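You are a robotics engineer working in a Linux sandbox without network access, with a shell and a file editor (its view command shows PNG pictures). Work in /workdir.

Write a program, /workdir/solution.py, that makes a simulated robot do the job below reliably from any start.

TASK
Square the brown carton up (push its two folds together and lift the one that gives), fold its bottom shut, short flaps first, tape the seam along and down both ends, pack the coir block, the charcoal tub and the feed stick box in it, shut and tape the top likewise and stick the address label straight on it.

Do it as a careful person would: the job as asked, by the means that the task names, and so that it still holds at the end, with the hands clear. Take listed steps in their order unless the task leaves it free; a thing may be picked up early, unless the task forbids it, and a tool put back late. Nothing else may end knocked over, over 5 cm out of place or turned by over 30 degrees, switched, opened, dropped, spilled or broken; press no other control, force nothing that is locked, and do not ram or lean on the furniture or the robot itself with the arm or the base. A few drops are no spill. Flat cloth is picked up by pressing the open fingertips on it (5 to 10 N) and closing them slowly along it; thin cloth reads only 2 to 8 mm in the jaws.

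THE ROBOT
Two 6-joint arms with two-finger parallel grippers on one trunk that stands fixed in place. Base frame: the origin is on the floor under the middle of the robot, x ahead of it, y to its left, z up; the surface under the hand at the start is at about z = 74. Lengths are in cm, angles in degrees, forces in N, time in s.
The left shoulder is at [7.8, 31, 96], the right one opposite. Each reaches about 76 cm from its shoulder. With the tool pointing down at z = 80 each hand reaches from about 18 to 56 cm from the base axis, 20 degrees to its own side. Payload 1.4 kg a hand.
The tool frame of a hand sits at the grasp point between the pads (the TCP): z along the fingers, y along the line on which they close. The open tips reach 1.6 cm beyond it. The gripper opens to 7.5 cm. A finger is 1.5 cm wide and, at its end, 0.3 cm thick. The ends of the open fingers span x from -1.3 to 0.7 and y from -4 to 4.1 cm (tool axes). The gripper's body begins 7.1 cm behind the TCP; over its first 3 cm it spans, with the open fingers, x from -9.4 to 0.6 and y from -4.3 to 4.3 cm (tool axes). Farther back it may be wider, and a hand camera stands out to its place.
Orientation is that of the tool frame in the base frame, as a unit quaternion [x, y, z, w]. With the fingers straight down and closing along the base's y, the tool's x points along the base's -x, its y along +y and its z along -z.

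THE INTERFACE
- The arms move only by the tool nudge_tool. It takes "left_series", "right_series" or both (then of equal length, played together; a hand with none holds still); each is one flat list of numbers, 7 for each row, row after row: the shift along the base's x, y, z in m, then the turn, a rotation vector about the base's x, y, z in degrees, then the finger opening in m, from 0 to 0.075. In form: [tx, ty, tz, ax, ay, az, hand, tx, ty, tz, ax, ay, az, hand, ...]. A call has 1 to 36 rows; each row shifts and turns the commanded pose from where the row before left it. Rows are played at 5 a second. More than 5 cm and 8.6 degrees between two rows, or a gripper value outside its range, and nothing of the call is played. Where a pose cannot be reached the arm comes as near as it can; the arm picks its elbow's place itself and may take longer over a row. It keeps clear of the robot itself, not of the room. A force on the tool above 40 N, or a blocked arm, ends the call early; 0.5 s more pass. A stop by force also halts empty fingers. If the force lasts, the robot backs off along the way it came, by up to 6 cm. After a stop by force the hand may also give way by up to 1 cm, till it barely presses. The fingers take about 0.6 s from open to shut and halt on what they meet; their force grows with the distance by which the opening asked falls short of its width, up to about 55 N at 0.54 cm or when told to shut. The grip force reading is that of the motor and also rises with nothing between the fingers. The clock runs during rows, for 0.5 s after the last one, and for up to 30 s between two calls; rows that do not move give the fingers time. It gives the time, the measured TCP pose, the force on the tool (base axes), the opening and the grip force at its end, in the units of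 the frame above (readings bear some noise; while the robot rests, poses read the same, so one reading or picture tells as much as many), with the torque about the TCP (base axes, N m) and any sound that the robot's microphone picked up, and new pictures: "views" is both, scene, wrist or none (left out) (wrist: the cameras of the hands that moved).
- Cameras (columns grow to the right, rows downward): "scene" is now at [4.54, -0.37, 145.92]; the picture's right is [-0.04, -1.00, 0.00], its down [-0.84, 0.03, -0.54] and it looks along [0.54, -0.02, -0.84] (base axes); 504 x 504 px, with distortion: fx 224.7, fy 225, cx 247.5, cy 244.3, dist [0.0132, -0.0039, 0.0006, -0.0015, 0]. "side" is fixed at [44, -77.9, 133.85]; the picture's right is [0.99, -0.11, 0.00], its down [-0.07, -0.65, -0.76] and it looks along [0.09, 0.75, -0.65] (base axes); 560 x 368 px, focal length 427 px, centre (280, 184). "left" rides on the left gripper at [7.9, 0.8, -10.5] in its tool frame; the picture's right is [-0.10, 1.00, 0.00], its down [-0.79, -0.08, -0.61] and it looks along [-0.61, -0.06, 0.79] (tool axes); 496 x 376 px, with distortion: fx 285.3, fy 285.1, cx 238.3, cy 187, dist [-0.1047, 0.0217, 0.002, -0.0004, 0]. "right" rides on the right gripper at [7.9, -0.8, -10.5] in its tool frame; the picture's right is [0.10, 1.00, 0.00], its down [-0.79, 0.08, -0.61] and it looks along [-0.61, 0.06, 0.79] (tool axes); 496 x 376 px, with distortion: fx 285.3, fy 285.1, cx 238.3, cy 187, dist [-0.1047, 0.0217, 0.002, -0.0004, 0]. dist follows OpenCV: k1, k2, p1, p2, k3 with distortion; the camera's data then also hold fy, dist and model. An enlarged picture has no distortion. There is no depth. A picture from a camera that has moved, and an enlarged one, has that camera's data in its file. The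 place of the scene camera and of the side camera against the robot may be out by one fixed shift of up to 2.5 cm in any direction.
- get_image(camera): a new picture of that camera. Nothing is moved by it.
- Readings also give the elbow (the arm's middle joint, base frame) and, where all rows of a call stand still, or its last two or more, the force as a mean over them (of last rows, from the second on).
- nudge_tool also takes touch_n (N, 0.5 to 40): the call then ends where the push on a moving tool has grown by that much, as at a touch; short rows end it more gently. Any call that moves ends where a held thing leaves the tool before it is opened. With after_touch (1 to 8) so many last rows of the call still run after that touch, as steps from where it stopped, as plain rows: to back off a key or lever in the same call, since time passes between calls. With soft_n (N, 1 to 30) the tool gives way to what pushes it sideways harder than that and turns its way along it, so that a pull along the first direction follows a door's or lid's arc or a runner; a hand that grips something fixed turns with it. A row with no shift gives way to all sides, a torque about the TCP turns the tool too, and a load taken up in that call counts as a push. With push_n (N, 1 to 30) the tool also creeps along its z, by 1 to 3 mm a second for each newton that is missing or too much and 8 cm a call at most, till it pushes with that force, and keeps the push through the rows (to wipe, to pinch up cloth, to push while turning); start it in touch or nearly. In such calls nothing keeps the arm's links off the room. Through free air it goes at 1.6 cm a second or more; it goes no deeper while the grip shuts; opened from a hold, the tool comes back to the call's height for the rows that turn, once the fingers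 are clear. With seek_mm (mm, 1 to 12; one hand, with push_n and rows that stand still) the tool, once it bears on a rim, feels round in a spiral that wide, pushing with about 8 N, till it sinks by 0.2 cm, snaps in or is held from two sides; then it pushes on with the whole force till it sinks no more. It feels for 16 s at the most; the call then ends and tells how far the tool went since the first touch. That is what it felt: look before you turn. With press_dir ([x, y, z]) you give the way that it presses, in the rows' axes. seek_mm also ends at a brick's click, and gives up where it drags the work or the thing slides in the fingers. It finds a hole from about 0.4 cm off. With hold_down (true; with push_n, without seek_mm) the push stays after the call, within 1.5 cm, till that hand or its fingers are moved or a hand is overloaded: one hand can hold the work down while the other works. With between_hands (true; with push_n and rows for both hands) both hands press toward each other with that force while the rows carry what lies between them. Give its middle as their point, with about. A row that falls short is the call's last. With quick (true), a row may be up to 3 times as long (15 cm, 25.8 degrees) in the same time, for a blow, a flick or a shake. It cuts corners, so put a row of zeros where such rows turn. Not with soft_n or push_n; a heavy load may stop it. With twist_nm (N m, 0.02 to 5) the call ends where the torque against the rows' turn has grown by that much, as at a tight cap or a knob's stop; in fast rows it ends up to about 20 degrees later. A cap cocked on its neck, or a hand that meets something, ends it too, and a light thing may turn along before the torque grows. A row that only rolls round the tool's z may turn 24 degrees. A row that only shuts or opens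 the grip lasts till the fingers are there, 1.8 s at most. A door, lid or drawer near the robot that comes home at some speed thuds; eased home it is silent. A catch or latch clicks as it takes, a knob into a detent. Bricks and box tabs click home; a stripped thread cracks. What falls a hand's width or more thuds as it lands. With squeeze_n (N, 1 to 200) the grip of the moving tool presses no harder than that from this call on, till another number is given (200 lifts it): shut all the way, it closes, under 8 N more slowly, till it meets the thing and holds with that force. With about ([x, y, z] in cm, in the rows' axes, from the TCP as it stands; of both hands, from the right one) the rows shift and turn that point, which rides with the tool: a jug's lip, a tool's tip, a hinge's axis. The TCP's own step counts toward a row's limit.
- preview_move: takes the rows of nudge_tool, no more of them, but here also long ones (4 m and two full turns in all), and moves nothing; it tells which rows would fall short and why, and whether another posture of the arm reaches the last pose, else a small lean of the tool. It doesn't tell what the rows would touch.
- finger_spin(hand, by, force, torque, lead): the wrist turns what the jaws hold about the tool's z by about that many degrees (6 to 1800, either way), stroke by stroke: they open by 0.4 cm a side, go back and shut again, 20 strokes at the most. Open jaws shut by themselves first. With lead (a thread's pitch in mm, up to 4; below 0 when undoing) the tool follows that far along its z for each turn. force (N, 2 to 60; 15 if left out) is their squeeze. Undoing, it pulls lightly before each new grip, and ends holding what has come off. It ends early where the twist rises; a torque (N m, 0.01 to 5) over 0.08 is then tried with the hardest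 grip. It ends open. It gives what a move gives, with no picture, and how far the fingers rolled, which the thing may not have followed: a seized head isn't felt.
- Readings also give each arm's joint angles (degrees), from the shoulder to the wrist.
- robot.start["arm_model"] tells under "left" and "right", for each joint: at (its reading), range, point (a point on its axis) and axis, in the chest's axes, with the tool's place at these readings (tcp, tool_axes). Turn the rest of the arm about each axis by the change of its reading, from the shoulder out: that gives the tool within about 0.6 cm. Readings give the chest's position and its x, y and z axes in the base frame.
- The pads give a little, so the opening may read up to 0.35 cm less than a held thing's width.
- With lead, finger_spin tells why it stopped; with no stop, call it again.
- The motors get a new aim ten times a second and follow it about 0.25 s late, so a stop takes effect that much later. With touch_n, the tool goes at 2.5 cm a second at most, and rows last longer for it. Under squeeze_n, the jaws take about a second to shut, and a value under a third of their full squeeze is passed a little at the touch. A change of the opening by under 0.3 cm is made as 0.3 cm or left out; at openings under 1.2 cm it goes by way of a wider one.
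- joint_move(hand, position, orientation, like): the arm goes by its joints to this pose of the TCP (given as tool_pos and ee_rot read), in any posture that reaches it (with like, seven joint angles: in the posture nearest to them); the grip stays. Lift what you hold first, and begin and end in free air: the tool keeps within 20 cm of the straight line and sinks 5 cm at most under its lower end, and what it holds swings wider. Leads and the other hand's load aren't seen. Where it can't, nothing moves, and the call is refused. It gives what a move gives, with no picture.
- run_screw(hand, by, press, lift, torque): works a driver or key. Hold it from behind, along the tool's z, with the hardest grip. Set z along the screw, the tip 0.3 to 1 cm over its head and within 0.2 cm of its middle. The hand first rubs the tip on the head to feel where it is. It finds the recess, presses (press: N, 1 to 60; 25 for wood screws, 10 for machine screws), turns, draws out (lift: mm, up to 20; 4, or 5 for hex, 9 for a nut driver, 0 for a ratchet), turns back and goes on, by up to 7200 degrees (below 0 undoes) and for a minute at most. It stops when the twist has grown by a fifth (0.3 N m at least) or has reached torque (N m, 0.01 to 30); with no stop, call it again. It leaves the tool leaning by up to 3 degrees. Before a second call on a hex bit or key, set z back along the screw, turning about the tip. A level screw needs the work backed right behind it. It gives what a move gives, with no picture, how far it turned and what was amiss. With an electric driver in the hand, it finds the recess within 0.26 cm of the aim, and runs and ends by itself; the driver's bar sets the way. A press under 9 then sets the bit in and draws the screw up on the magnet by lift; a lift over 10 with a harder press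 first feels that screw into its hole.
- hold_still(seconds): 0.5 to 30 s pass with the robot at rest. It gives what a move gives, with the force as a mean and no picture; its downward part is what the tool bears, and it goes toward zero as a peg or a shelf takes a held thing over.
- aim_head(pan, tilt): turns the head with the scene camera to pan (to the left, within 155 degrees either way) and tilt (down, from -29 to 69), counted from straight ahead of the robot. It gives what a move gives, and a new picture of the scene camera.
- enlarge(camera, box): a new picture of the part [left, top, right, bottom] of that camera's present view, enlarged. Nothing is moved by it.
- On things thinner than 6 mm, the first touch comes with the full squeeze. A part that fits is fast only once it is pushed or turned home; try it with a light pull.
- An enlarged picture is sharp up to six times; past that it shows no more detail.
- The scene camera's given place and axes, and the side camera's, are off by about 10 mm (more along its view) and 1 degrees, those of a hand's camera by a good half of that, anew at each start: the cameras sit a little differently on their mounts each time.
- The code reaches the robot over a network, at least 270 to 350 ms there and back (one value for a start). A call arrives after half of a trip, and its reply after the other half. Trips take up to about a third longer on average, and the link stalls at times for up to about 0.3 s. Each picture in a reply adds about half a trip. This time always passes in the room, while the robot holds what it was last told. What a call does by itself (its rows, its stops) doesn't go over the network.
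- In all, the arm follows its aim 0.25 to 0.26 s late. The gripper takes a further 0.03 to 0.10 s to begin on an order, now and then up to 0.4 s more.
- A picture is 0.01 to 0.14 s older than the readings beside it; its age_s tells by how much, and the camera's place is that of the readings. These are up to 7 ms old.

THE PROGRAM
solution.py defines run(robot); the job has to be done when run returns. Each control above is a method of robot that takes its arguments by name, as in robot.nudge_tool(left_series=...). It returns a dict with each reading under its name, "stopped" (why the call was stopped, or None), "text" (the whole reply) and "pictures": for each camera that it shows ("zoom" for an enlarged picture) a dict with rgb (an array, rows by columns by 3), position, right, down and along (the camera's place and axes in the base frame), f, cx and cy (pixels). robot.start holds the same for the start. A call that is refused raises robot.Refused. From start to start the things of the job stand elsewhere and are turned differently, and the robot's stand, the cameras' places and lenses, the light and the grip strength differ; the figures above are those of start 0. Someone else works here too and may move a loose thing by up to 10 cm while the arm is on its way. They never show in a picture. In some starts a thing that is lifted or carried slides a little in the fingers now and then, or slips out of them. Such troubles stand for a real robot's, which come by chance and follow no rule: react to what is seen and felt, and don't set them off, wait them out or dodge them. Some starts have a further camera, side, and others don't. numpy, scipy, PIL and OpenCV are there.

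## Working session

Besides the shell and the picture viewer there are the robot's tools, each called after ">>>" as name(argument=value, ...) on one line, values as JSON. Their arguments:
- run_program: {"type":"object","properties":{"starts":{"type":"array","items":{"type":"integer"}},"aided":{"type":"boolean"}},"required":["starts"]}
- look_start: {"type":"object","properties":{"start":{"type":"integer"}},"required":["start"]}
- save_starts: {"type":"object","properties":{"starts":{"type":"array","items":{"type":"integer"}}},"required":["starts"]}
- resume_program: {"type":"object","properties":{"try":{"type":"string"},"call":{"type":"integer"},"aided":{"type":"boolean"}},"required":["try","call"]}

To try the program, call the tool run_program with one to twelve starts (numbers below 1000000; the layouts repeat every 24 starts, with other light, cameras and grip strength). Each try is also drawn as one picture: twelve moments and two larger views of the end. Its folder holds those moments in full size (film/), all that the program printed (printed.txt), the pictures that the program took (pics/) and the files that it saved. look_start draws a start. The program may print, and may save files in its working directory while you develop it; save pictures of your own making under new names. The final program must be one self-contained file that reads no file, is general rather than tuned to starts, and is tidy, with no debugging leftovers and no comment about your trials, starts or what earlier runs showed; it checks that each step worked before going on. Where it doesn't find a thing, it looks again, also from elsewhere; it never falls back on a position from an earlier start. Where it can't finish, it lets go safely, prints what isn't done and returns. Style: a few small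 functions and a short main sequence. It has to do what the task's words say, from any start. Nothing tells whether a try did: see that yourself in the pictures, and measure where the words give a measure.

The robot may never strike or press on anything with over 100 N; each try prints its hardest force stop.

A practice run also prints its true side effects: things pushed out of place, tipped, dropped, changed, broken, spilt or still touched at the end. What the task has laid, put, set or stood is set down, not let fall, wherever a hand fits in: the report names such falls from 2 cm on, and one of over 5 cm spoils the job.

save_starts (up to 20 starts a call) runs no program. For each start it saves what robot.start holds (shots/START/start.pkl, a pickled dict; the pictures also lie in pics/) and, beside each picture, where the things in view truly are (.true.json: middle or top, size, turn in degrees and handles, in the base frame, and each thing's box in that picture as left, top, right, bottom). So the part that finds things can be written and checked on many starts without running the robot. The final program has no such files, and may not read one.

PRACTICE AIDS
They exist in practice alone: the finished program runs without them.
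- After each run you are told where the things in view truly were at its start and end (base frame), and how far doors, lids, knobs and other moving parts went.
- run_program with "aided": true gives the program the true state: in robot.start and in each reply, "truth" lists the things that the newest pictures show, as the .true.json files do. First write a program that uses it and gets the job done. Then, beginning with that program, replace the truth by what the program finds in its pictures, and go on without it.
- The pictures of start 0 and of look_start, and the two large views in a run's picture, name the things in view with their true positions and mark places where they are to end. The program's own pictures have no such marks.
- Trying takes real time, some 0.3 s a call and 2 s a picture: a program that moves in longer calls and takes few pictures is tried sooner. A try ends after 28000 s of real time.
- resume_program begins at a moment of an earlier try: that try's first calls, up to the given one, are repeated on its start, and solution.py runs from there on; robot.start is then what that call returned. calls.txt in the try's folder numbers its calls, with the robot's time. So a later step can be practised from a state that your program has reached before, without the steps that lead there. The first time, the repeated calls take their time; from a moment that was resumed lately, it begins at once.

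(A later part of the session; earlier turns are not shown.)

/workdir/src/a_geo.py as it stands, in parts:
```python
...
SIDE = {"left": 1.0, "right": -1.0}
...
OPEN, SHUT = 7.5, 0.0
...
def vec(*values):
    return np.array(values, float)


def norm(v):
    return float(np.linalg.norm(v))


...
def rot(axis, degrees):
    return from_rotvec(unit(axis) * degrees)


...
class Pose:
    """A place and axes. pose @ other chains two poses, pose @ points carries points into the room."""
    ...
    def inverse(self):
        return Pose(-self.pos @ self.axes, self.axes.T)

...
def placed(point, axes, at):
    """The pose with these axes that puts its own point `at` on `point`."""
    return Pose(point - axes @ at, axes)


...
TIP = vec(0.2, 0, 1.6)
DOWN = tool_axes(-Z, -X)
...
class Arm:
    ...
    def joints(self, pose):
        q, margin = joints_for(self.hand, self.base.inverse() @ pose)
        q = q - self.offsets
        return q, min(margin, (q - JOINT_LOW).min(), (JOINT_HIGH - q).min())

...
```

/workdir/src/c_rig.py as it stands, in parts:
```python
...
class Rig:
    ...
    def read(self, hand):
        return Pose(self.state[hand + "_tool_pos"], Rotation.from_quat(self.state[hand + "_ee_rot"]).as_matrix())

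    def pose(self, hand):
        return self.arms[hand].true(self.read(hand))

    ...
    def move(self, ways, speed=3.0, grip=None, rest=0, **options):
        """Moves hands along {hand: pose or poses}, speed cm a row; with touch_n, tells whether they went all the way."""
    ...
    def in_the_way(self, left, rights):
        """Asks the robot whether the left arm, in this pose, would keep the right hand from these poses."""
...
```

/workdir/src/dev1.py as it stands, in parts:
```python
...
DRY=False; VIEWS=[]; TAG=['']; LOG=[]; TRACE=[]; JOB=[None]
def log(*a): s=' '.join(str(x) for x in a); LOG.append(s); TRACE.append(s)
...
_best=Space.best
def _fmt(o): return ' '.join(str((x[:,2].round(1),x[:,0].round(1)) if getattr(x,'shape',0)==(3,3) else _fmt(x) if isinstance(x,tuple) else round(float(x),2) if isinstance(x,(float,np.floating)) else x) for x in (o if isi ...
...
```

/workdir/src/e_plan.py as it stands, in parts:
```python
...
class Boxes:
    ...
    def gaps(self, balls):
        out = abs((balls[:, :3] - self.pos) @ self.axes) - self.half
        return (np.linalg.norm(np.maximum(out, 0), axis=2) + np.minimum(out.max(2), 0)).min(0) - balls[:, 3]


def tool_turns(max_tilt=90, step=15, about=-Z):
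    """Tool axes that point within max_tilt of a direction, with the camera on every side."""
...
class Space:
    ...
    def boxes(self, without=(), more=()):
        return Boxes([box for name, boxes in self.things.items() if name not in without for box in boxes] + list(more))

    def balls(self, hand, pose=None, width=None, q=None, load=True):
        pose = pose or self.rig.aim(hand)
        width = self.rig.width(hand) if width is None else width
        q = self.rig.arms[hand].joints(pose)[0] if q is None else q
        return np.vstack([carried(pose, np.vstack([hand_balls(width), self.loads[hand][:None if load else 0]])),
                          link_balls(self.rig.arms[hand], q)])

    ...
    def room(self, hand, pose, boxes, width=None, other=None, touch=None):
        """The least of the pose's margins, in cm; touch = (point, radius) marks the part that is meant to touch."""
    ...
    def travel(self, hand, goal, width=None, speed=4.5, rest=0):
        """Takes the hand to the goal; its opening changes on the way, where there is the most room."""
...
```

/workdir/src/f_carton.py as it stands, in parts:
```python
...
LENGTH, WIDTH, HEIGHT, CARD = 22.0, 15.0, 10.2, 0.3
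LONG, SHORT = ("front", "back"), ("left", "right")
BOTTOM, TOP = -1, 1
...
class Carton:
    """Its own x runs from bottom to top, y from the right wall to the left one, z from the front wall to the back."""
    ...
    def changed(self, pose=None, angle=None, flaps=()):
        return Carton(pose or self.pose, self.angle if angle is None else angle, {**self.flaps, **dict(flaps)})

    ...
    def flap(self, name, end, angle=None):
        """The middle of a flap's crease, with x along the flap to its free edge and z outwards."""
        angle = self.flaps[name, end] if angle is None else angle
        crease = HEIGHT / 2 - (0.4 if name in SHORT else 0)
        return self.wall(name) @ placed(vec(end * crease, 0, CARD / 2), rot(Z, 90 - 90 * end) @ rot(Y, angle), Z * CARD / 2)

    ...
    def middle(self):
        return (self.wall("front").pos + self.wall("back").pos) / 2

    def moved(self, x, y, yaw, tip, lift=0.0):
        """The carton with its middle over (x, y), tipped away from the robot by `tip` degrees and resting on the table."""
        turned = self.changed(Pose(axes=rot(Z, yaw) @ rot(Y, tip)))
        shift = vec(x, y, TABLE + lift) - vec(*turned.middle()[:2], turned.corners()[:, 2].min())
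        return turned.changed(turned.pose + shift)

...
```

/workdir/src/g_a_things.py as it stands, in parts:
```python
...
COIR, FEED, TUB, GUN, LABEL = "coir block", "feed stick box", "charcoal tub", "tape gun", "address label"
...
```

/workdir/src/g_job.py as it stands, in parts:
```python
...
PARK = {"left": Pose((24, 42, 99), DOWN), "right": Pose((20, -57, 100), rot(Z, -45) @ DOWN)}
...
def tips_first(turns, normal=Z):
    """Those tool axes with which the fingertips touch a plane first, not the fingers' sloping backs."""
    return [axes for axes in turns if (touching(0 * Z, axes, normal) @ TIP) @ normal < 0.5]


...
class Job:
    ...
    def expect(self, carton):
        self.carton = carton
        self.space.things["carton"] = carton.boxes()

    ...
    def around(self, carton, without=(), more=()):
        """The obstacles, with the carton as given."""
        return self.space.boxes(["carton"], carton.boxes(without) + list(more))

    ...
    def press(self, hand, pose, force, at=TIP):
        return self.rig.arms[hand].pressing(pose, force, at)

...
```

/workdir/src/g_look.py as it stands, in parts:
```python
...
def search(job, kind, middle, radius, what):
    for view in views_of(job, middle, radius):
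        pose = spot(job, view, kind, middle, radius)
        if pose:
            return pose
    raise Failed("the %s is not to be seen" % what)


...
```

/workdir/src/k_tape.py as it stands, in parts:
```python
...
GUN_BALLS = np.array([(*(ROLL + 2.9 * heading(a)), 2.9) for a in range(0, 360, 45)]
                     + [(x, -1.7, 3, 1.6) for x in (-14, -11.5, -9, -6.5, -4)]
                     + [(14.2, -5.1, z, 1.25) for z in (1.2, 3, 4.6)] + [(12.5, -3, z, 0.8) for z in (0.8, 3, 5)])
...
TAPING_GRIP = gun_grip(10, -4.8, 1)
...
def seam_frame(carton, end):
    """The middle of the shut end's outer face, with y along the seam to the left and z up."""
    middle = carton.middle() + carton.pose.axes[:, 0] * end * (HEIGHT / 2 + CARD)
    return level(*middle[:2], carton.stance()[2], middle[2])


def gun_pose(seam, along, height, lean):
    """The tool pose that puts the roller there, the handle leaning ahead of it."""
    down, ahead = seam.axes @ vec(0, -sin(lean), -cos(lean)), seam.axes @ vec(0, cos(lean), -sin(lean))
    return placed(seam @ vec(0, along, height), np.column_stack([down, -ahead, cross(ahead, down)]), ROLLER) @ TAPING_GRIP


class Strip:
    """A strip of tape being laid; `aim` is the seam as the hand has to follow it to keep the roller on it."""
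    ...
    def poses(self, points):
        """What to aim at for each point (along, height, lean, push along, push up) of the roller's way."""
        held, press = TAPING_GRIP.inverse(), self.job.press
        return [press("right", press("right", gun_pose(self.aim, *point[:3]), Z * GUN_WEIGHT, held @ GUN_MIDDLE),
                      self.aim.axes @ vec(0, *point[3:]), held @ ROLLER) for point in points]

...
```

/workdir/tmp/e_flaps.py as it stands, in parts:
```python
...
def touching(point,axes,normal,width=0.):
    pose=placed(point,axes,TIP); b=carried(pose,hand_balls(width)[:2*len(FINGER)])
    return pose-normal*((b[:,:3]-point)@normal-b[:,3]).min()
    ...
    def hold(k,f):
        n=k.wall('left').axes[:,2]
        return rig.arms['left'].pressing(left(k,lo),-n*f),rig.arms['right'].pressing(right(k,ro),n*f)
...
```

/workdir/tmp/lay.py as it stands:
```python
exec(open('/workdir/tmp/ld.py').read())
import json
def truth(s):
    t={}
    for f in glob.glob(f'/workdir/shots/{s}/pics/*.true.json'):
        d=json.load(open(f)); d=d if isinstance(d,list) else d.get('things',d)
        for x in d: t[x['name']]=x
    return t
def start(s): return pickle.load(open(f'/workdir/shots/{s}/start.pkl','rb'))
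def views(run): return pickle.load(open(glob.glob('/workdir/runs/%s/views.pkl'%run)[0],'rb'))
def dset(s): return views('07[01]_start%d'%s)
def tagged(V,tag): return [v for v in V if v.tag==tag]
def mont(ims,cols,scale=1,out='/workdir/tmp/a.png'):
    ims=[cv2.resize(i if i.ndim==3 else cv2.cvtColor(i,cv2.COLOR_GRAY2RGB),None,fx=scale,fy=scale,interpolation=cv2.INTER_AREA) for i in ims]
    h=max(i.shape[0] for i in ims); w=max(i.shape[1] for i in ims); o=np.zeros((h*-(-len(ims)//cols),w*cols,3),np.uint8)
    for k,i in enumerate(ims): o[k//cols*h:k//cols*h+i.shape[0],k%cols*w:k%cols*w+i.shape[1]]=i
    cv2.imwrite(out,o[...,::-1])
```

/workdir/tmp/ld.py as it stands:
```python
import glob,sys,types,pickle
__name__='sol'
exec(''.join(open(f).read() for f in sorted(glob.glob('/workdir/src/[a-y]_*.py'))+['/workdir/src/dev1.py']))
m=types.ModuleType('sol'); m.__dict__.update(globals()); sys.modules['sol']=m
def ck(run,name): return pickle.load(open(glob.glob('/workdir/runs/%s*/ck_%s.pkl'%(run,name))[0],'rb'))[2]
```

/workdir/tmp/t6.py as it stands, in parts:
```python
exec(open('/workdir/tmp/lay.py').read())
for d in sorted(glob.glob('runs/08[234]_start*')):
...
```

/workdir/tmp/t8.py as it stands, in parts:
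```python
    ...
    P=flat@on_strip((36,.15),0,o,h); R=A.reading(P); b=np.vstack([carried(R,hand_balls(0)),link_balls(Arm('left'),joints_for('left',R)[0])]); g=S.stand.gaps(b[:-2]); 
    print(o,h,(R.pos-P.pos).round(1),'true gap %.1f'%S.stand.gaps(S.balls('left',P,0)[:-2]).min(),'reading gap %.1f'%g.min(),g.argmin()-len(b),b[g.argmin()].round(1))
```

```bash
cd /workdir; cat > tmp/p2.py <<'E'
exec(open('/workdir/tmp/lay.py').read())
job=ck('084_start6',3); space=job.space; c0=job.carton; hand='right'; flap=('right',BOTTOM)
for st in((42,-20.7,31),(48,-25,30)):
  carton=c0.changed(angle=84,flaps={('left',BOTTOM):21,('right',BOTTOM):21,('back',BOTTOM):-5}).moved(*st,90); job.expect(carton); o=''
  at=lambda a:carton.changed(flaps={(w,BOTTOM):a for w in SHORT})
  for turns,asides,depths in((tool_turns(72,12),(0,),(6,)),(tool_turns(84,7),(0,),(6,)),(tool_turns(84,7),(0,-3,3),(6,5))):
        def tip(angle,o): return placed(carton.flap(*flap,angle)@vec(o[2],o[1],CARD+.25),o[0],TIP)
        fence = Pose(carton.middle(), carton.pose.axes) @ Pose(-Y * SIDE[hand] * 10), vec(30, 10, 15)
        keys = [(angle, job.around(at(angle), more=[fence])) for angle in np.linspace(100, 6, 6)]
        rooms=lambda o:(space.room(hand,tip(a,o),b,SHUT,touch=(tip(a,o)@TIP,4)) for a,b in keys)
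        b=_best(product(turns,asides,depths),rooms,'',lambda o:0,2.5,-1); print(st,_fmt(b),np.array(list(rooms(b))))
        for a,bx in keys[:2]+keys[-1:]:
            p=tip(a,b); q,m=job.rig.arms[hand].joints(p); B=space.balls(hand,p,SHUT,q); g=bx.gaps(B)+3*np.clip(1.5-np.linalg.norm(B[:,:3]-p@TIP,axis=1)/4,0,1)
            print('    ',round(a),q.round(0),'m %.0f'%m,'gap %.1f'%g.min(),(p.inverse()@B[g.argmin(),:3]).round(1))
E
time python tmp/p2.py; grep -n "JOINT_LOW\|JOINT_HIGH" src/a_geo.py | head
```

```text
(42, -20.7, 31) (array([ 0.2,  0.6, -0.8]), array([-0.6,  0.7,  0.3])) 0 6 [0.34 0.3  0.4  1.61 1.55 0.55]
     100 [-12.  32.  88.  60. -37.  44.] m 28 gap 0.3 [-0.2 -2.9 -7.2]
     81 [-12.  31.  84.  64. -37.  44.] m 24 gap 0.3 [-0.2 -2.9 -7.2]
     6 [-18.  41.  58.  85. -37.  36.] m 3 gap 2.9 [0.4 0.1 1.4]
(42, -20.7, 31) (array([ 0.4,  0.8, -0.5]), array([-0.9,  0.1, -0.5])) 0 6 [0.41 0.51 0.83 1.72 2.98 2.94]
     100 [-15.  28. 100.  40. -63. -17.] m 25 gap 0.4 [  1.   0. -11.]
     81 [-15.  27.  97.  45. -63. -17.] m 25 gap 0.5 [  1.   0. -11.]
     6 [-21.  37.  71.  73. -64. -30.] m 15 gap 3.0 [0.5 0.1 1.4]
(42, -20.7, 31) (array([ 0.4,  0.8, -0.5]), array([-0.4, -0.3, -0.9])) -3 5 [1.61 1.98 1.98 2.01 2.68 2.58]
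     100 [-12.  26.  99.  37. -62. -52.] m 26 gap 1.6 [-0.4 -1.2 -5.2]
     81 [-12.  25.  96.  41. -62. -52.] m 26 gap 2.0 [  1.  -0. -11.]
     6 [-17.  33.  75.  64. -63. -63.] m 24 gap 2.6 [-0.4  1.2 -5.2]
(48, -25, 30) (array([ 0.4,  0.8, -0.5]), array([-0.8,  0. , -0.6])) 0 6 [0.1  0.19 0.57 1.48 2.23 0.82]
     100 [-17.  39.  80.  48. -60. -25.] m 28 gap 0.1 [  1.   0. -11.]
     81 [-18.  38.  77.  53. -60. -26.] m 28 gap 0.2 [  1.  -0. -11.]
     6 [-23.  53.  40.  83. -61. -36.] m 4 gap 2.9 [-0.1  0.8 -3.5]
(48, -25, 30) (array([ 0.5,  0.8, -0.5]), array([-0.8,  0.2, -0.5])) 0 6 [0.2  0.16 0.07 0.86 2.53 2.17]
     100 [-19.  37.  87.  37. -61.  -6.] m 26 gap 0.2 [-0.2  0.  -7.2]
     81 [-19.  36.  84.  41. -62.  -6.] m 26 gap 0.2 [-0.2  0.  -7.2]
     6 [-24.  48.  53.  70. -63. -17.] m 11 gap 2.9 [-0.1  0.8 -3.5]
(48, -25, 30) (array([ 0.4,  0.8, -0.5]), array([-0. , -0.5, -0.9])) -3 5 [0.71 1.47 1.53 1.53 2.2  1.21]
     100 [-15.  39.  79.  51. -63. -80.] m 25 gap 0.7 [ -4.4   0.  -10.5]
     81 [-15.  38.  76.  55. -63. -81.] m 25 gap 1.5 [ -4.4   0.  -10.5]
     6 [-20.  50.  46.  82. -64. -91.] m 6 gap 2.1 [-2.6  0.8 -3.5]
125:JOINT_LOW = vec(-148, -88, 2, -88, -88, -118)
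126:JOINT_HIGH = vec(148, 118, 175, 88, 88, 118)
171:    return q, min((q - JOINT_LOW).min(), (JOINT_HIGH - q).min(), 4 * (UPPER + FORE - 0.5 - reach))
193:        return q, min(margin, (q - JOINT_LOW).min(), (JOINT_HIGH - q).min())
real	1m11.764s
user	1m11.863s
sys	0m0.060s
```

```bash
cd /workdir; cat > tmp/p2.py <<'E'
exec(open('/workdir/tmp/lay.py').read())
job=ck('084_start6',3); space=job.space; c0=job.carton; hand='right'; flap=('right',BOTTOM)
for st in((42,-20.7,31),(48,-25,30),(50,-17,30),(43,-25,24)):
  carton=c0.changed(angle=84,flaps={('left',BOTTOM):21,('right',BOTTOM):21,('back',BOTTOM):-5}).moved(*st,90); job.expect(carton); o=''
  at=lambda a:carton.changed(flaps={(w,BOTTOM):a for w in SHORT})
  for turns,rises in((tool_turns(72,12),(0,.2)),(tool_turns(84,12),(0,.2,.35))):
        def tip(angle,o): return placed(carton.flap(*flap,angle)@vec(6,0,CARD+.25),rot(carton.flap(*flap).axes[:,1],o[1]*(angle-100))@o[0],TIP)
        fence = Pose(carton.middle(), carton.pose.axes) @ Pose(-Y * SIDE[hand] * 10), vec(30, 10, 15)
        keys = [(angle, job.around(at(angle), more=[fence])) for angle in np.linspace(100, 6, 6)]
        rooms=lambda o:(space.room(hand,tip(a,o),b,SHUT,touch=(tip(a,o)@TIP,4)) for a,b in keys)
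        b=_best(product(turns,rises),rooms,'',lambda o:0,2.5,-1); print(st,_fmt(b),np.array(list(rooms(b))),tip(6,b).axes[:,2].round(1))
E
time python tmp/p2.py
```

```text
(42, -20.7, 31) (array([ 0.2,  0.6, -0.8]), array([-0.6,  0.7,  0.3])) 0 [0.34 0.3  0.4  1.61 1.55 0.55] [ 0.2  0.6 -0.8]
(42, -20.7, 31) (array([ 0.2,  0.6, -0.8]), array([-0.6,  0.7,  0.3])) 0 [0.34 0.3  0.4  1.61 1.55 0.55] [ 0.2  0.6 -0.8]
(48, -25, 30) (array([ 0.4,  0.8, -0.5]), array([-0.8,  0. , -0.6])) 0 [0.1  0.19 0.57 1.48 2.23 0.82] [ 0.4  0.8 -0.5]
(48, -25, 30) (array([ 0.4,  0.8, -0.5]), array([-0.8,  0. , -0.6])) 0 [0.1  0.19 0.57 1.48 2.23 0.82] [ 0.4  0.8 -0.5]
(50, -17, 30) (array([ 0.4,  0.8, -0.5]), array([-0.8,  0. , -0.6])) 0 [0.1  0.19 0.57 1.48 2.75 2.77] [ 0.4  0.8 -0.5]
(50, -17, 30) (array([ 0.4,  0.8, -0.5]), array([-0.8,  0. , -0.6])) 0 [0.1  0.19 0.57 1.48 2.75 2.77] [ 0.4  0.8 -0.5]
(43, -25, 24) (array([ 0.4,  0.8, -0.5]), array([-0.8,  0. , -0.6])) 0 [0.42 0.54 1.12 2.19 3.03 1.72] [ 0.4  0.8 -0.5]
(43, -25, 24) (array([ 0.4,  0.8, -0.5]), array([-0.8,  0. , -0.6])) 0 [0.42 0.54 1.12 2.19 3.03 1.72] [ 0.4  0.8 -0.5]
real	0m29.209s
user	0m29.287s
sys	0m0.076s
```

```bash
cd /workdir; python - <<'E'
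import re,glob
for d in sorted(glob.glob('/workdir/runs/084_start*')):
    L=open(d+'/trace.txt').read().split('\n'); n=0; C=''; pend=None
    for l in L:
        m=re.match(r'  #(\d+)',l)
        if m:
            if pend: print(d[18:],pend[1],'previews',int(m[1])-pend[0]-1,pend[2]); pend=None
            n=int(m[1])
        m=re.search(r'^ +C\[(.*?)\]',l)
        if m: C=re.sub(r'\s+',' ',m[1])
        if '> hold the carton' in l or 'Trouble: found no way to hold' in l: pend=(n,C,re.sub(r'array|\s+','',l[20:]))
E
```

```text
start10  42.6 -25.1 27.5 90.  previews 3 (([-0.3,-0.9,-0.3]),([-0.2,0.4,-0.9]))7room1.21s
start10  43.2 -25. 24.2 270.  previews 352 ytoholdthecarton.
start10  43.7 -25.6 24. 270.  previews 358 ytoholdthecarton.
start10  44. -26.3 23.7 270.  previews 358 ytoholdthecarton.
start10  44.2 -26.6 23.5 270.  previews 358 ytoholdthecarton.
start10  44.4 -27. 22.8 270.  previews 358 ytoholdthecarton.
start11  41.8 -26.5 26.2 90.  previews 3 (([-0.3,-0.9,-0.3]),([-0.2,0.4,-0.9]))7room1.21s
start11  43.1 -25.5 30.7 270.  previews 2 (([0.,-0.7,-0.7]),([-0.6,0.5,-0.6]))7room1.01s
start12  40.4 -20.5 29.5 90.  previews 4 (([-0.2,-0.8,-0.5]),([-0.1,0.5,-0.8]))7room1.11s
start12  42.3 -20.1 27. 270.  previews 5 (([-0.2,-0.8,-0.5]),([-0.9,0.4,-0.3]))7room1.01s
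start13  43.4 -21.8 30.7 90.  previews 6 (([-0.3,-0.9,-0.3]),([0.1,0.3,-1.]))7room1.11s
start13  43. -23.1 30.3 270.  previews 4 (([-0.2,-0.8,-0.5]),([-0.1,0.5,-0.8]))7room1.11s
start14  41.3 -23. 29.2 90.  previews 3 (([-0.3,-0.9,-0.3]),([-0.2,0.4,-0.9]))7room1.21s
start14  41.5 -24. 30.2 89.9 previews 7 (([-0.3,-0.9,-0.3]),([-0.2,0.4,-0.9]))7room1.21s
start14  43.5 -22.3 30.6 270.  previews 3 (([-0.2,-0.8,-0.5]),([-0.1,0.5,-0.8]))7room1.01s
start14  43.7 -22.5 30.7 270.  previews 3 (([-0.2,-0.8,-0.5]),([-0.1,0.5,-0.8]))7room1.11s
start15  42.3 -21.4 28.4 90.  previews 3 (([-0.1,-0.9,-0.3]),([-0.8,0.2,-0.5]))7room0.81s
start15  43.3 -21.2 28.5 270.  previews 4 (([-0.3,-0.9,-0.3]),([0.1,0.3,-1.]))7room1.11s
start15  43.4 -21.2 28.6 270.  previews 4 (([-0.2,-0.8,-0.5]),([-0.4,0.5,-0.7]))7room0.91s
start15  43.7 -21.9 28.6 270.  previews 4 (([-0.2,-0.8,-0.5]),([-0.4,0.5,-0.7]))7room1.01s
start17  41.8 -20.4 31.9 89.9 previews 2 (([0.,-0.7,-0.7]),([-0.6,0.5,-0.6]))7room1.01s
start17  41.4 -21. 32.7 90.  previews 4 (([-0.2,-0.7,-0.7]),([-0.4,0.7,-0.6]))7room1.21s
start17  41.5 -21.3 32.8 90.  previews 4 (([-0.2,-0.7,-0.7]),([-0.4,0.7,-0.6]))7room1.21s
start17  41.5 -21.6 33. 90.  previews 4 (([0.,-0.7,-0.7]),([-0.6,0.5,-0.6]))7room1.11s
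start17  42.3 -19.9 24.9 270.  previews 4 (([-0.3,-0.9,-0.3]),([-0.2,0.4,-0.9]))7room1.21s
start18  44.1 -21.3 29.7 90.  previews 3 (([-0.1,-0.9,-0.3]),([-0.6,0.3,-0.7]))7room1.01s
start18  44. -21.1 28.6 270.  previews 4 (([-0.2,-0.8,-0.5]),([-0.4,0.5,-0.7]))7room0.91s
start6  41.2 -19.6 26.7 90.1 previews 5 (([-0.3,-0.9,-0.3]),([0.1,0.3,-1.]))7room0.81s
start6  41.1 -20. 26.8 90.1 previews 5 (([-0.3,-0.9,-0.3]),([0.1,0.3,-1.]))7room0.81s
start6  41.3 -20.2 27.1 90.1 previews 4 (([-0.3,-0.9,-0.3]),([0.1,0.3,-1.]))7room1.01s
start8  40.1 -24.8 27.2 90.  previews 5 (([-0.2,-0.8,-0.5]),([-0.1,0.5,-0.8]))7room1.11s
start9  41.7 -21.2 29.7 90.  previews 3 (([-0.2,-0.8,-0.5]),([-1.,0.1,0.2]))7room0.91s
start9  41.1 -22.1 31.2 270.  previews 6 (([-0.2,-0.8,-0.5]),([-0.4,0.5,-0.7]))7room1.11s
```

```bash
cd /workdir; cp tmp/e.py tmp/e0.py; cat >> tmp/e.py <<'E'
def get_to_know(job):
    rig,space=job.rig,job.space; rig.move(PARK,speed=4)
    sq=Carton(Pose(),89).changed(flaps={(w,e):90 for w in LONG+SHORT for e in(BOTTOM,TOP)})
    job.hold('right',GUN,TAPING_GRIP,GUN_BALLS)
    space.travel('right',gun_pose(seam_frame(sq.moved(44,-22,30,270),TOP),0,6,0))
    space.travel('left',Pose((38,5,100),rot(Z,-20)@rot(X,-35)@DOWN),width=SHUT)
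    for end,tip in((BOTTOM,90),(TOP,270)):
      for yaw in(24,30,36,42):
        for x in(41,44,47,50):
          o='%d yaw %d x %d:'%(tip,yaw,x)
          for y in(-27,-24,-21,-18,-15):
            c=(sq.changed(flaps={(w,TOP):0 for w in LONG+SHORT}) if end==BOTTOM else sq).moved(x,y,yaw,tip); job.expect(c)
            seam=seam_frame(c,end); strip=Strip(job,seam); boxes=space.boxes()
            way = [(0, 1.2, 0, 1, -10), (4, 1.2, 20, 1, -10), (8.5, 1.2, 45, 1, -6), (12.5, 1.2, 46, 1, -6),(13.3, -1.5, 54, -1, 0), (13.3, -5.5, 54, -4.5, 0)]
            m=min(rig.arms['right'].joints(p)[1] for p in strip.poses(way+[(-15,2.5,-25,0,0),(-15,-4.8,-25,0,0),(-12.5,-4.8,-25,5,0),(-12.5,2,-25,4.2,0),(-8,1.2,-12,1,-10),(12.5,-5.3,25,-4.5,0)]))
            st=min(space.stand.gaps(space.balls('right',p)[:-2]).min() for p in strip.poses(way))
            gun = np.vstack([space.balls("right", gun_pose(seam, *point[:3])) for point in way])
            turns = [axes for axes in tips_first(tool_turns(72, 12)) if axes[:, 2] @ seam.axes[:, 0] < 0.1]
            pose = lambda o: touching(seam @ vec(5.6, o[1], 0), o[0], Z)
            R=[(space.room("left", pose(k), boxes, SHUT, gun, (pose(k) @ TIP, 6)),k) for k in product(turns,(2,7))]
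            R=sorted([r for r in R if r[0]>.2],key=lambda r:2*r[1][0][2,2]-min(r[0],1.5))
            pick=R[:len(R)//2:max(1,len(R)//10)][:5]
            ok=sum(DRY or not rig.in_the_way(job.press("left", pose(k), -Z * 28), strip.poses(way)) for r,k in pick)
            o+='  %d/%d m%2.0f s%.0f'%(ok,len(pick),m,st)
          log(o)
E
cat m; ./m 0-0 +once
```

```text
#!/usr/bin/env python3
"""m FIRST-LAST [RUN] [+once] : builds solution.py = src/[a-y]_*.py + dev1 + tmp/e.py + harness; with RUN resumes from its ck_(FIRST-1)"""
import sys,glob,os,pickle,pickletools
os.chdir('/workdir'); fl=[x for x in sys.argv[1:] if x[0]=='+']; a=[x for x in sys.argv[1:] if x[0]!='+']
src=''.join(open(f).read() for f in sorted(glob.glob('src/[a-y]_*.py'))+['src/dev1.py','tmp/e.py'])
res=None; first,last=map(int,a[0].split('-'))
if len(a)>1:
    runs=[r for r in sorted(glob.glob('/workdir/runs/'+(a[1] if '_' in a[1] else a[1]+'*'))) if os.path.exists(r+'/ck_%d.pkl'%(first-1))]
    res=runs[-1]+'/ck_%d.pkl'%(first-1)
    n=next(arg for op,arg,_ in pickletools.genops(open(res,'rb')) if op.name.startswith('BININT'))
    print('resume',os.path.basename(runs[-1]),'call',n)
open('solution.py','w').write(src+'\n_FIRST,_LAST=%d,%d\n_RESUME=%r\n_ONCE=%r\n'%(first,last,res,'+once' in fl)+open('src/harness.py').read())
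compile(open('solution.py').read(),'solution.py','exec')
```

>>> run_program(starts=[10])

```text
start 10: the program ran to its end; ended at 357 s after 520 calls; force stops 0; side effects: none; picture: runs/085_start10/film.png
truly, at the start (base frame, cm): brown carton middle [38.1, -12.9, 74.2], turned -97.0 degrees; coir block middle [34.0, 3.0, 75.8], turned -2.0 degrees; brown carton inside top [33.7, -12.4, 81.8], turned -97.0 degrees; charcoal tub middle [32.6, 13.4, 76.8], turned -83.0 degrees; feed stick box middle [46.1, 5.8, 75.5], turned -90.0 degrees; address label middle [55.9, 6.2, 81.5], turned -116.0 degrees; brown carton left bottom flap middle [30.1, -8.4, 74.8], turned to 0.0 degrees (shut 90.0, open 0.0); brown carton front bottom flap middle [29.3, -11.8, 74.2], turned to 0.0 degrees (shut 90.0, open 0.0); brown carton left wall middle [38.5, -9.5, 74.8], turned to 2.0 degrees (shut 90.0, open 0.0); brown carton back bottom flap middle [27.4, -26.7, 75.1], turned to 0.0 degrees (shut 90.0, open 0.0); brown carton back wall middle [36.2, -27.8, 75.1], turned to 178.0 degrees (shut 90.0, open 0.0); brown carton left top flap middle [46.9, -10.5, 74.8], turned to 0.0 degrees (shut 90.0, open 0.0); brown carton front top flap middle [46.9, -14.1, 74.2], turned to 0.0 degrees (shut 90.0, open 0.0); brown carton back top flap middle [45.0, -28.9, 75.1], turned to 0.0 degrees (shut 90.0, open 0.0); label feeder middle [58.2, 5.0, 77.7], turned -116.0 degrees; green tape gun middle [45.7, -46.8, 76.9], turned 6.0 degrees
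truly, at the end (base frame, cm): brown carton middle [38.1, -12.9, 74.2], turned -97.0 degrees; coir block middle [34.0, 3.0, 75.8], turned -2.0 degrees; brown carton inside top [33.7, -12.4, 81.8], turned -97.0 degrees; charcoal tub middle [32.6, 13.4, 76.8], turned -83.0 degrees; feed stick box middle [46.1, 5.8, 75.5], turned -90.0 degrees; address label middle [55.9, 6.2, 81.5], turned -116.0 degrees; brown carton left wall middle [38.5, -9.5, 74.8], turned to 2.0 degrees (shut 90.0, open 0.0); brown carton left bottom flap middle [30.1, -8.4, 74.8], turned to 0.0 degrees (shut 90.0, open 0.0); label feeder middle [58.2, 5.0, 77.7], turned -116.0 degrees; brown carton left top flap middle [46.9, -10.5, 74.8], turned to 0.0 degrees (shut 90.0, open 0.0); brown carton front bottom flap middle [29.3, -11.8, 74.2], turned to 0.0 degrees (shut 90.0, open 0.0); brown carton front top flap middle [46.9, -14.1, 74.2], turned to 0.0 degrees (shut 90.0, open 0.0); brown carton back top flap middle [45.0, -28.9, 75.1], turned to 0.0 degrees (shut 90.0, open 0.0); brown carton back wall middle [36.2, -27.8, 75.1], turned to 178.0 degrees (shut 90.0, open 0.0); green tape gun middle [45.7, -46.8, 76.9], turned 6.0 degrees; brown carton back bottom flap middle [27.4, -26.7, 75.1], turned to 0.0 degrees (shut 90.0, open 0.0)
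truly, parts that move: brown carton left bottom flap turns from 90 (shut) to 0 (open) degrees: 0 at the start, 0 to 0 on the way, 0 at the end; brown carton front bottom flap turns from 90 (shut) to 0 (open) degrees: 0 at the start, 0 to 0 on the way, 0 at the end; brown carton left wall turns from 90 (shut) to 0 (open) degrees: 2 at the start, 2 to 2 on the way, 2 at the end; brown carton back bottom flap turns from 90 (shut) to 0 (open) degrees: 0 at the start, 0 to 0 on the way, 0 at the end; brown carton back wall turns from 90 (shut) to 0 (open) degrees: 178 at the start, 178 to 178 on the way, 178 at the end; brown carton left top flap turns from 90 (shut) to 0 (open) degrees: 0 at the start, 0 to 0 on the way, 0 at the end; brown carton front top flap turns from 90 (shut) to 0 (open) degrees: 0 at the start, 0 to 0 on the way, 0 at the end; brown carton back top flap turns from 90 (shut) to 0 (open) degrees: 0 at the start, 0 to 0 on the way, 0 at the end
step 0 ok troubles 0 real 580
```

```bash
cd /workdir; cp tmp/e.py tmp/e_map.py; cp tmp/e0.py tmp/e.py; grep yaw runs/085_start10/log.txt
```

```text
90 yaw 24 x 41:  2/2 m17 s4  1/1 m20 s3  0/0 m23 s3  0/0 m24 s2  0/0 m23 s2
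90 yaw 24 x 44:  0/0 m19 s6  0/0 m22 s5  0/0 m25 s5  0/0 m28 s5  0/0 m27 s4
90 yaw 24 x 47:  0/0 m18 s8  0/0 m24 s8  0/0 m27 s7  0/0 m31 s6  0/0 m31 s6
90 yaw 24 x 50:  0/0 m10 s10  0/0 m16 s9  0/0 m22 s9  0/0 m27 s8  0/0 m32 s7
90 yaw 30 x 41:  5/5 m13 s3  5/5 m16 s2  5/5 m19 s2  5/5 m23 s1  2/2 m26 s1
90 yaw 30 x 44:  5/5 m14 s6  5/5 m18 s5  4/4 m21 s4  1/1 m25 s3  0/0 m28 s3
90 yaw 30 x 47:  3/3 m 7 s8  3/3 m14 s7  1/1 m20 s6  0/0 m25 s5  0/0 m30 s5
90 yaw 30 x 50:  1/1 m-1 s10  0/0 m 5 s9  0/0 m11 s8  0/0 m16 s7  0/0 m21 s6
90 yaw 36 x 41:  5/5 m10 s2  5/5 m13 s1  5/5 m16 s1  5/5 m19 s0  5/5 m23 s-0
90 yaw 36 x 44:  5/5 m 3 s5  5/5 m11 s4  5/5 m17 s3  5/5 m21 s2  5/5 m24 s2
90 yaw 36 x 47:  5/5 m-2 s8  5/5 m 3 s6  5/5 m 9 s6  5/5 m14 s4  5/5 m19 s4
90 yaw 36 x 50:  4/4 m-2 s10  5/5 m-2 s9  5/5 m-0 s7  5/5 m 5 s7  1/1 m 9 s6
90 yaw 42 x 41:  5/5 m-2 s4  5/5 m 7 s2  5/5 m13 s-1  5/5 m16 s-1  5/5 m19 s-1
90 yaw 42 x 44:  5/5 m-2 s6  5/5 m-0 s4  5/5 m 6 s2  5/5 m12 s2  5/5 m17 s1
90 yaw 42 x 47:  5/5 m-2 s8  5/5 m-2 s6  5/5 m-2 s5  5/5 m 3 s4  5/5 m 8 s3
90 yaw 42 x 50:  5/5 m-2 s10  5/5 m-2 s9  5/5 m-2 s8  5/5 m-2 s7  5/5 m-2 s6
270 yaw 24 x 41:  5/5 m14 s4  4/4 m19 s3  2/2 m23 s3  0/0 m24 s3  0/0 m23 s2
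270 yaw 24 x 44:  0/0 m18 s4  0/0 m22 s4  0/0 m25 s5  0/0 m28 s4  0/0 m27 s4
270 yaw 24 x 47:  0/0 m20 s5  0/0 m24 s5  0/0 m27 s6  0/0 m31 s6  0/0 m31 s6
270 yaw 24 x 50:  0/0 m20 s6  0/0 m24 s6  0/0 m28 s7  0/0 m32 s7  0/0 m35 s7
270 yaw 30 x 41:  5/5 m10 s3  5/5 m14 s2  5/5 m19 s2  5/5 m23 s1  5/5 m26 s1
270 yaw 30 x 44:  5/5 m14 s4  5/5 m17 s4  5/5 m21 s4  5/5 m25 s3  2/2 m28 s3
270 yaw 30 x 47:  4/4 m15 s5  5/5 m18 s5  4/4 m22 s5  2/2 m26 s5  0/0 m30 s5
270 yaw 30 x 50:  1/1 m11 s5  0/0 m17 s5  0/0 m22 s6  0/0 m26 s6  0/0 m30 s6
270 yaw 36 x 41:  5/5 m 7 s2  5/5 m10 s1  5/5 m14 s1  5/5 m18 s0  5/5 m23 s-0
270 yaw 36 x 44:  5/5 m 9 s4  5/5 m13 s4  5/5 m17 s3  5/5 m21 s2  5/5 m24 s2
270 yaw 36 x 47:  5/5 m 8 s4  5/5 m13 s4  5/5 m17 s4  5/5 m20 s4  5/5 m24 s4
270 yaw 36 x 50:  5/5 m-1 s5  5/5 m 6 s5  5/5 m12 s5  5/5 m17 s5  5/5 m21 s5
270 yaw 42 x 41:  5/5 m-1 s1  5/5 m 6 s1  5/5 m10 s-1  5/5 m14 s-1  5/5 m19 s-1
270 yaw 42 x 44:  5/5 m 0 s4  5/5 m 7 s4  5/5 m13 s2  5/5 m16 s2  5/5 m19 s1
270 yaw 42 x 47:  5/5 m-2 s4  5/5 m 3 s4  5/5 m10 s4  5/5 m15 s4  5/5 m19 s3
270 yaw 42 x 50:  5/5 m-2 s5  5/5 m-2 s5  5/5 m 0 s5  5/5 m 5 s5  5/5 m10 s5
```

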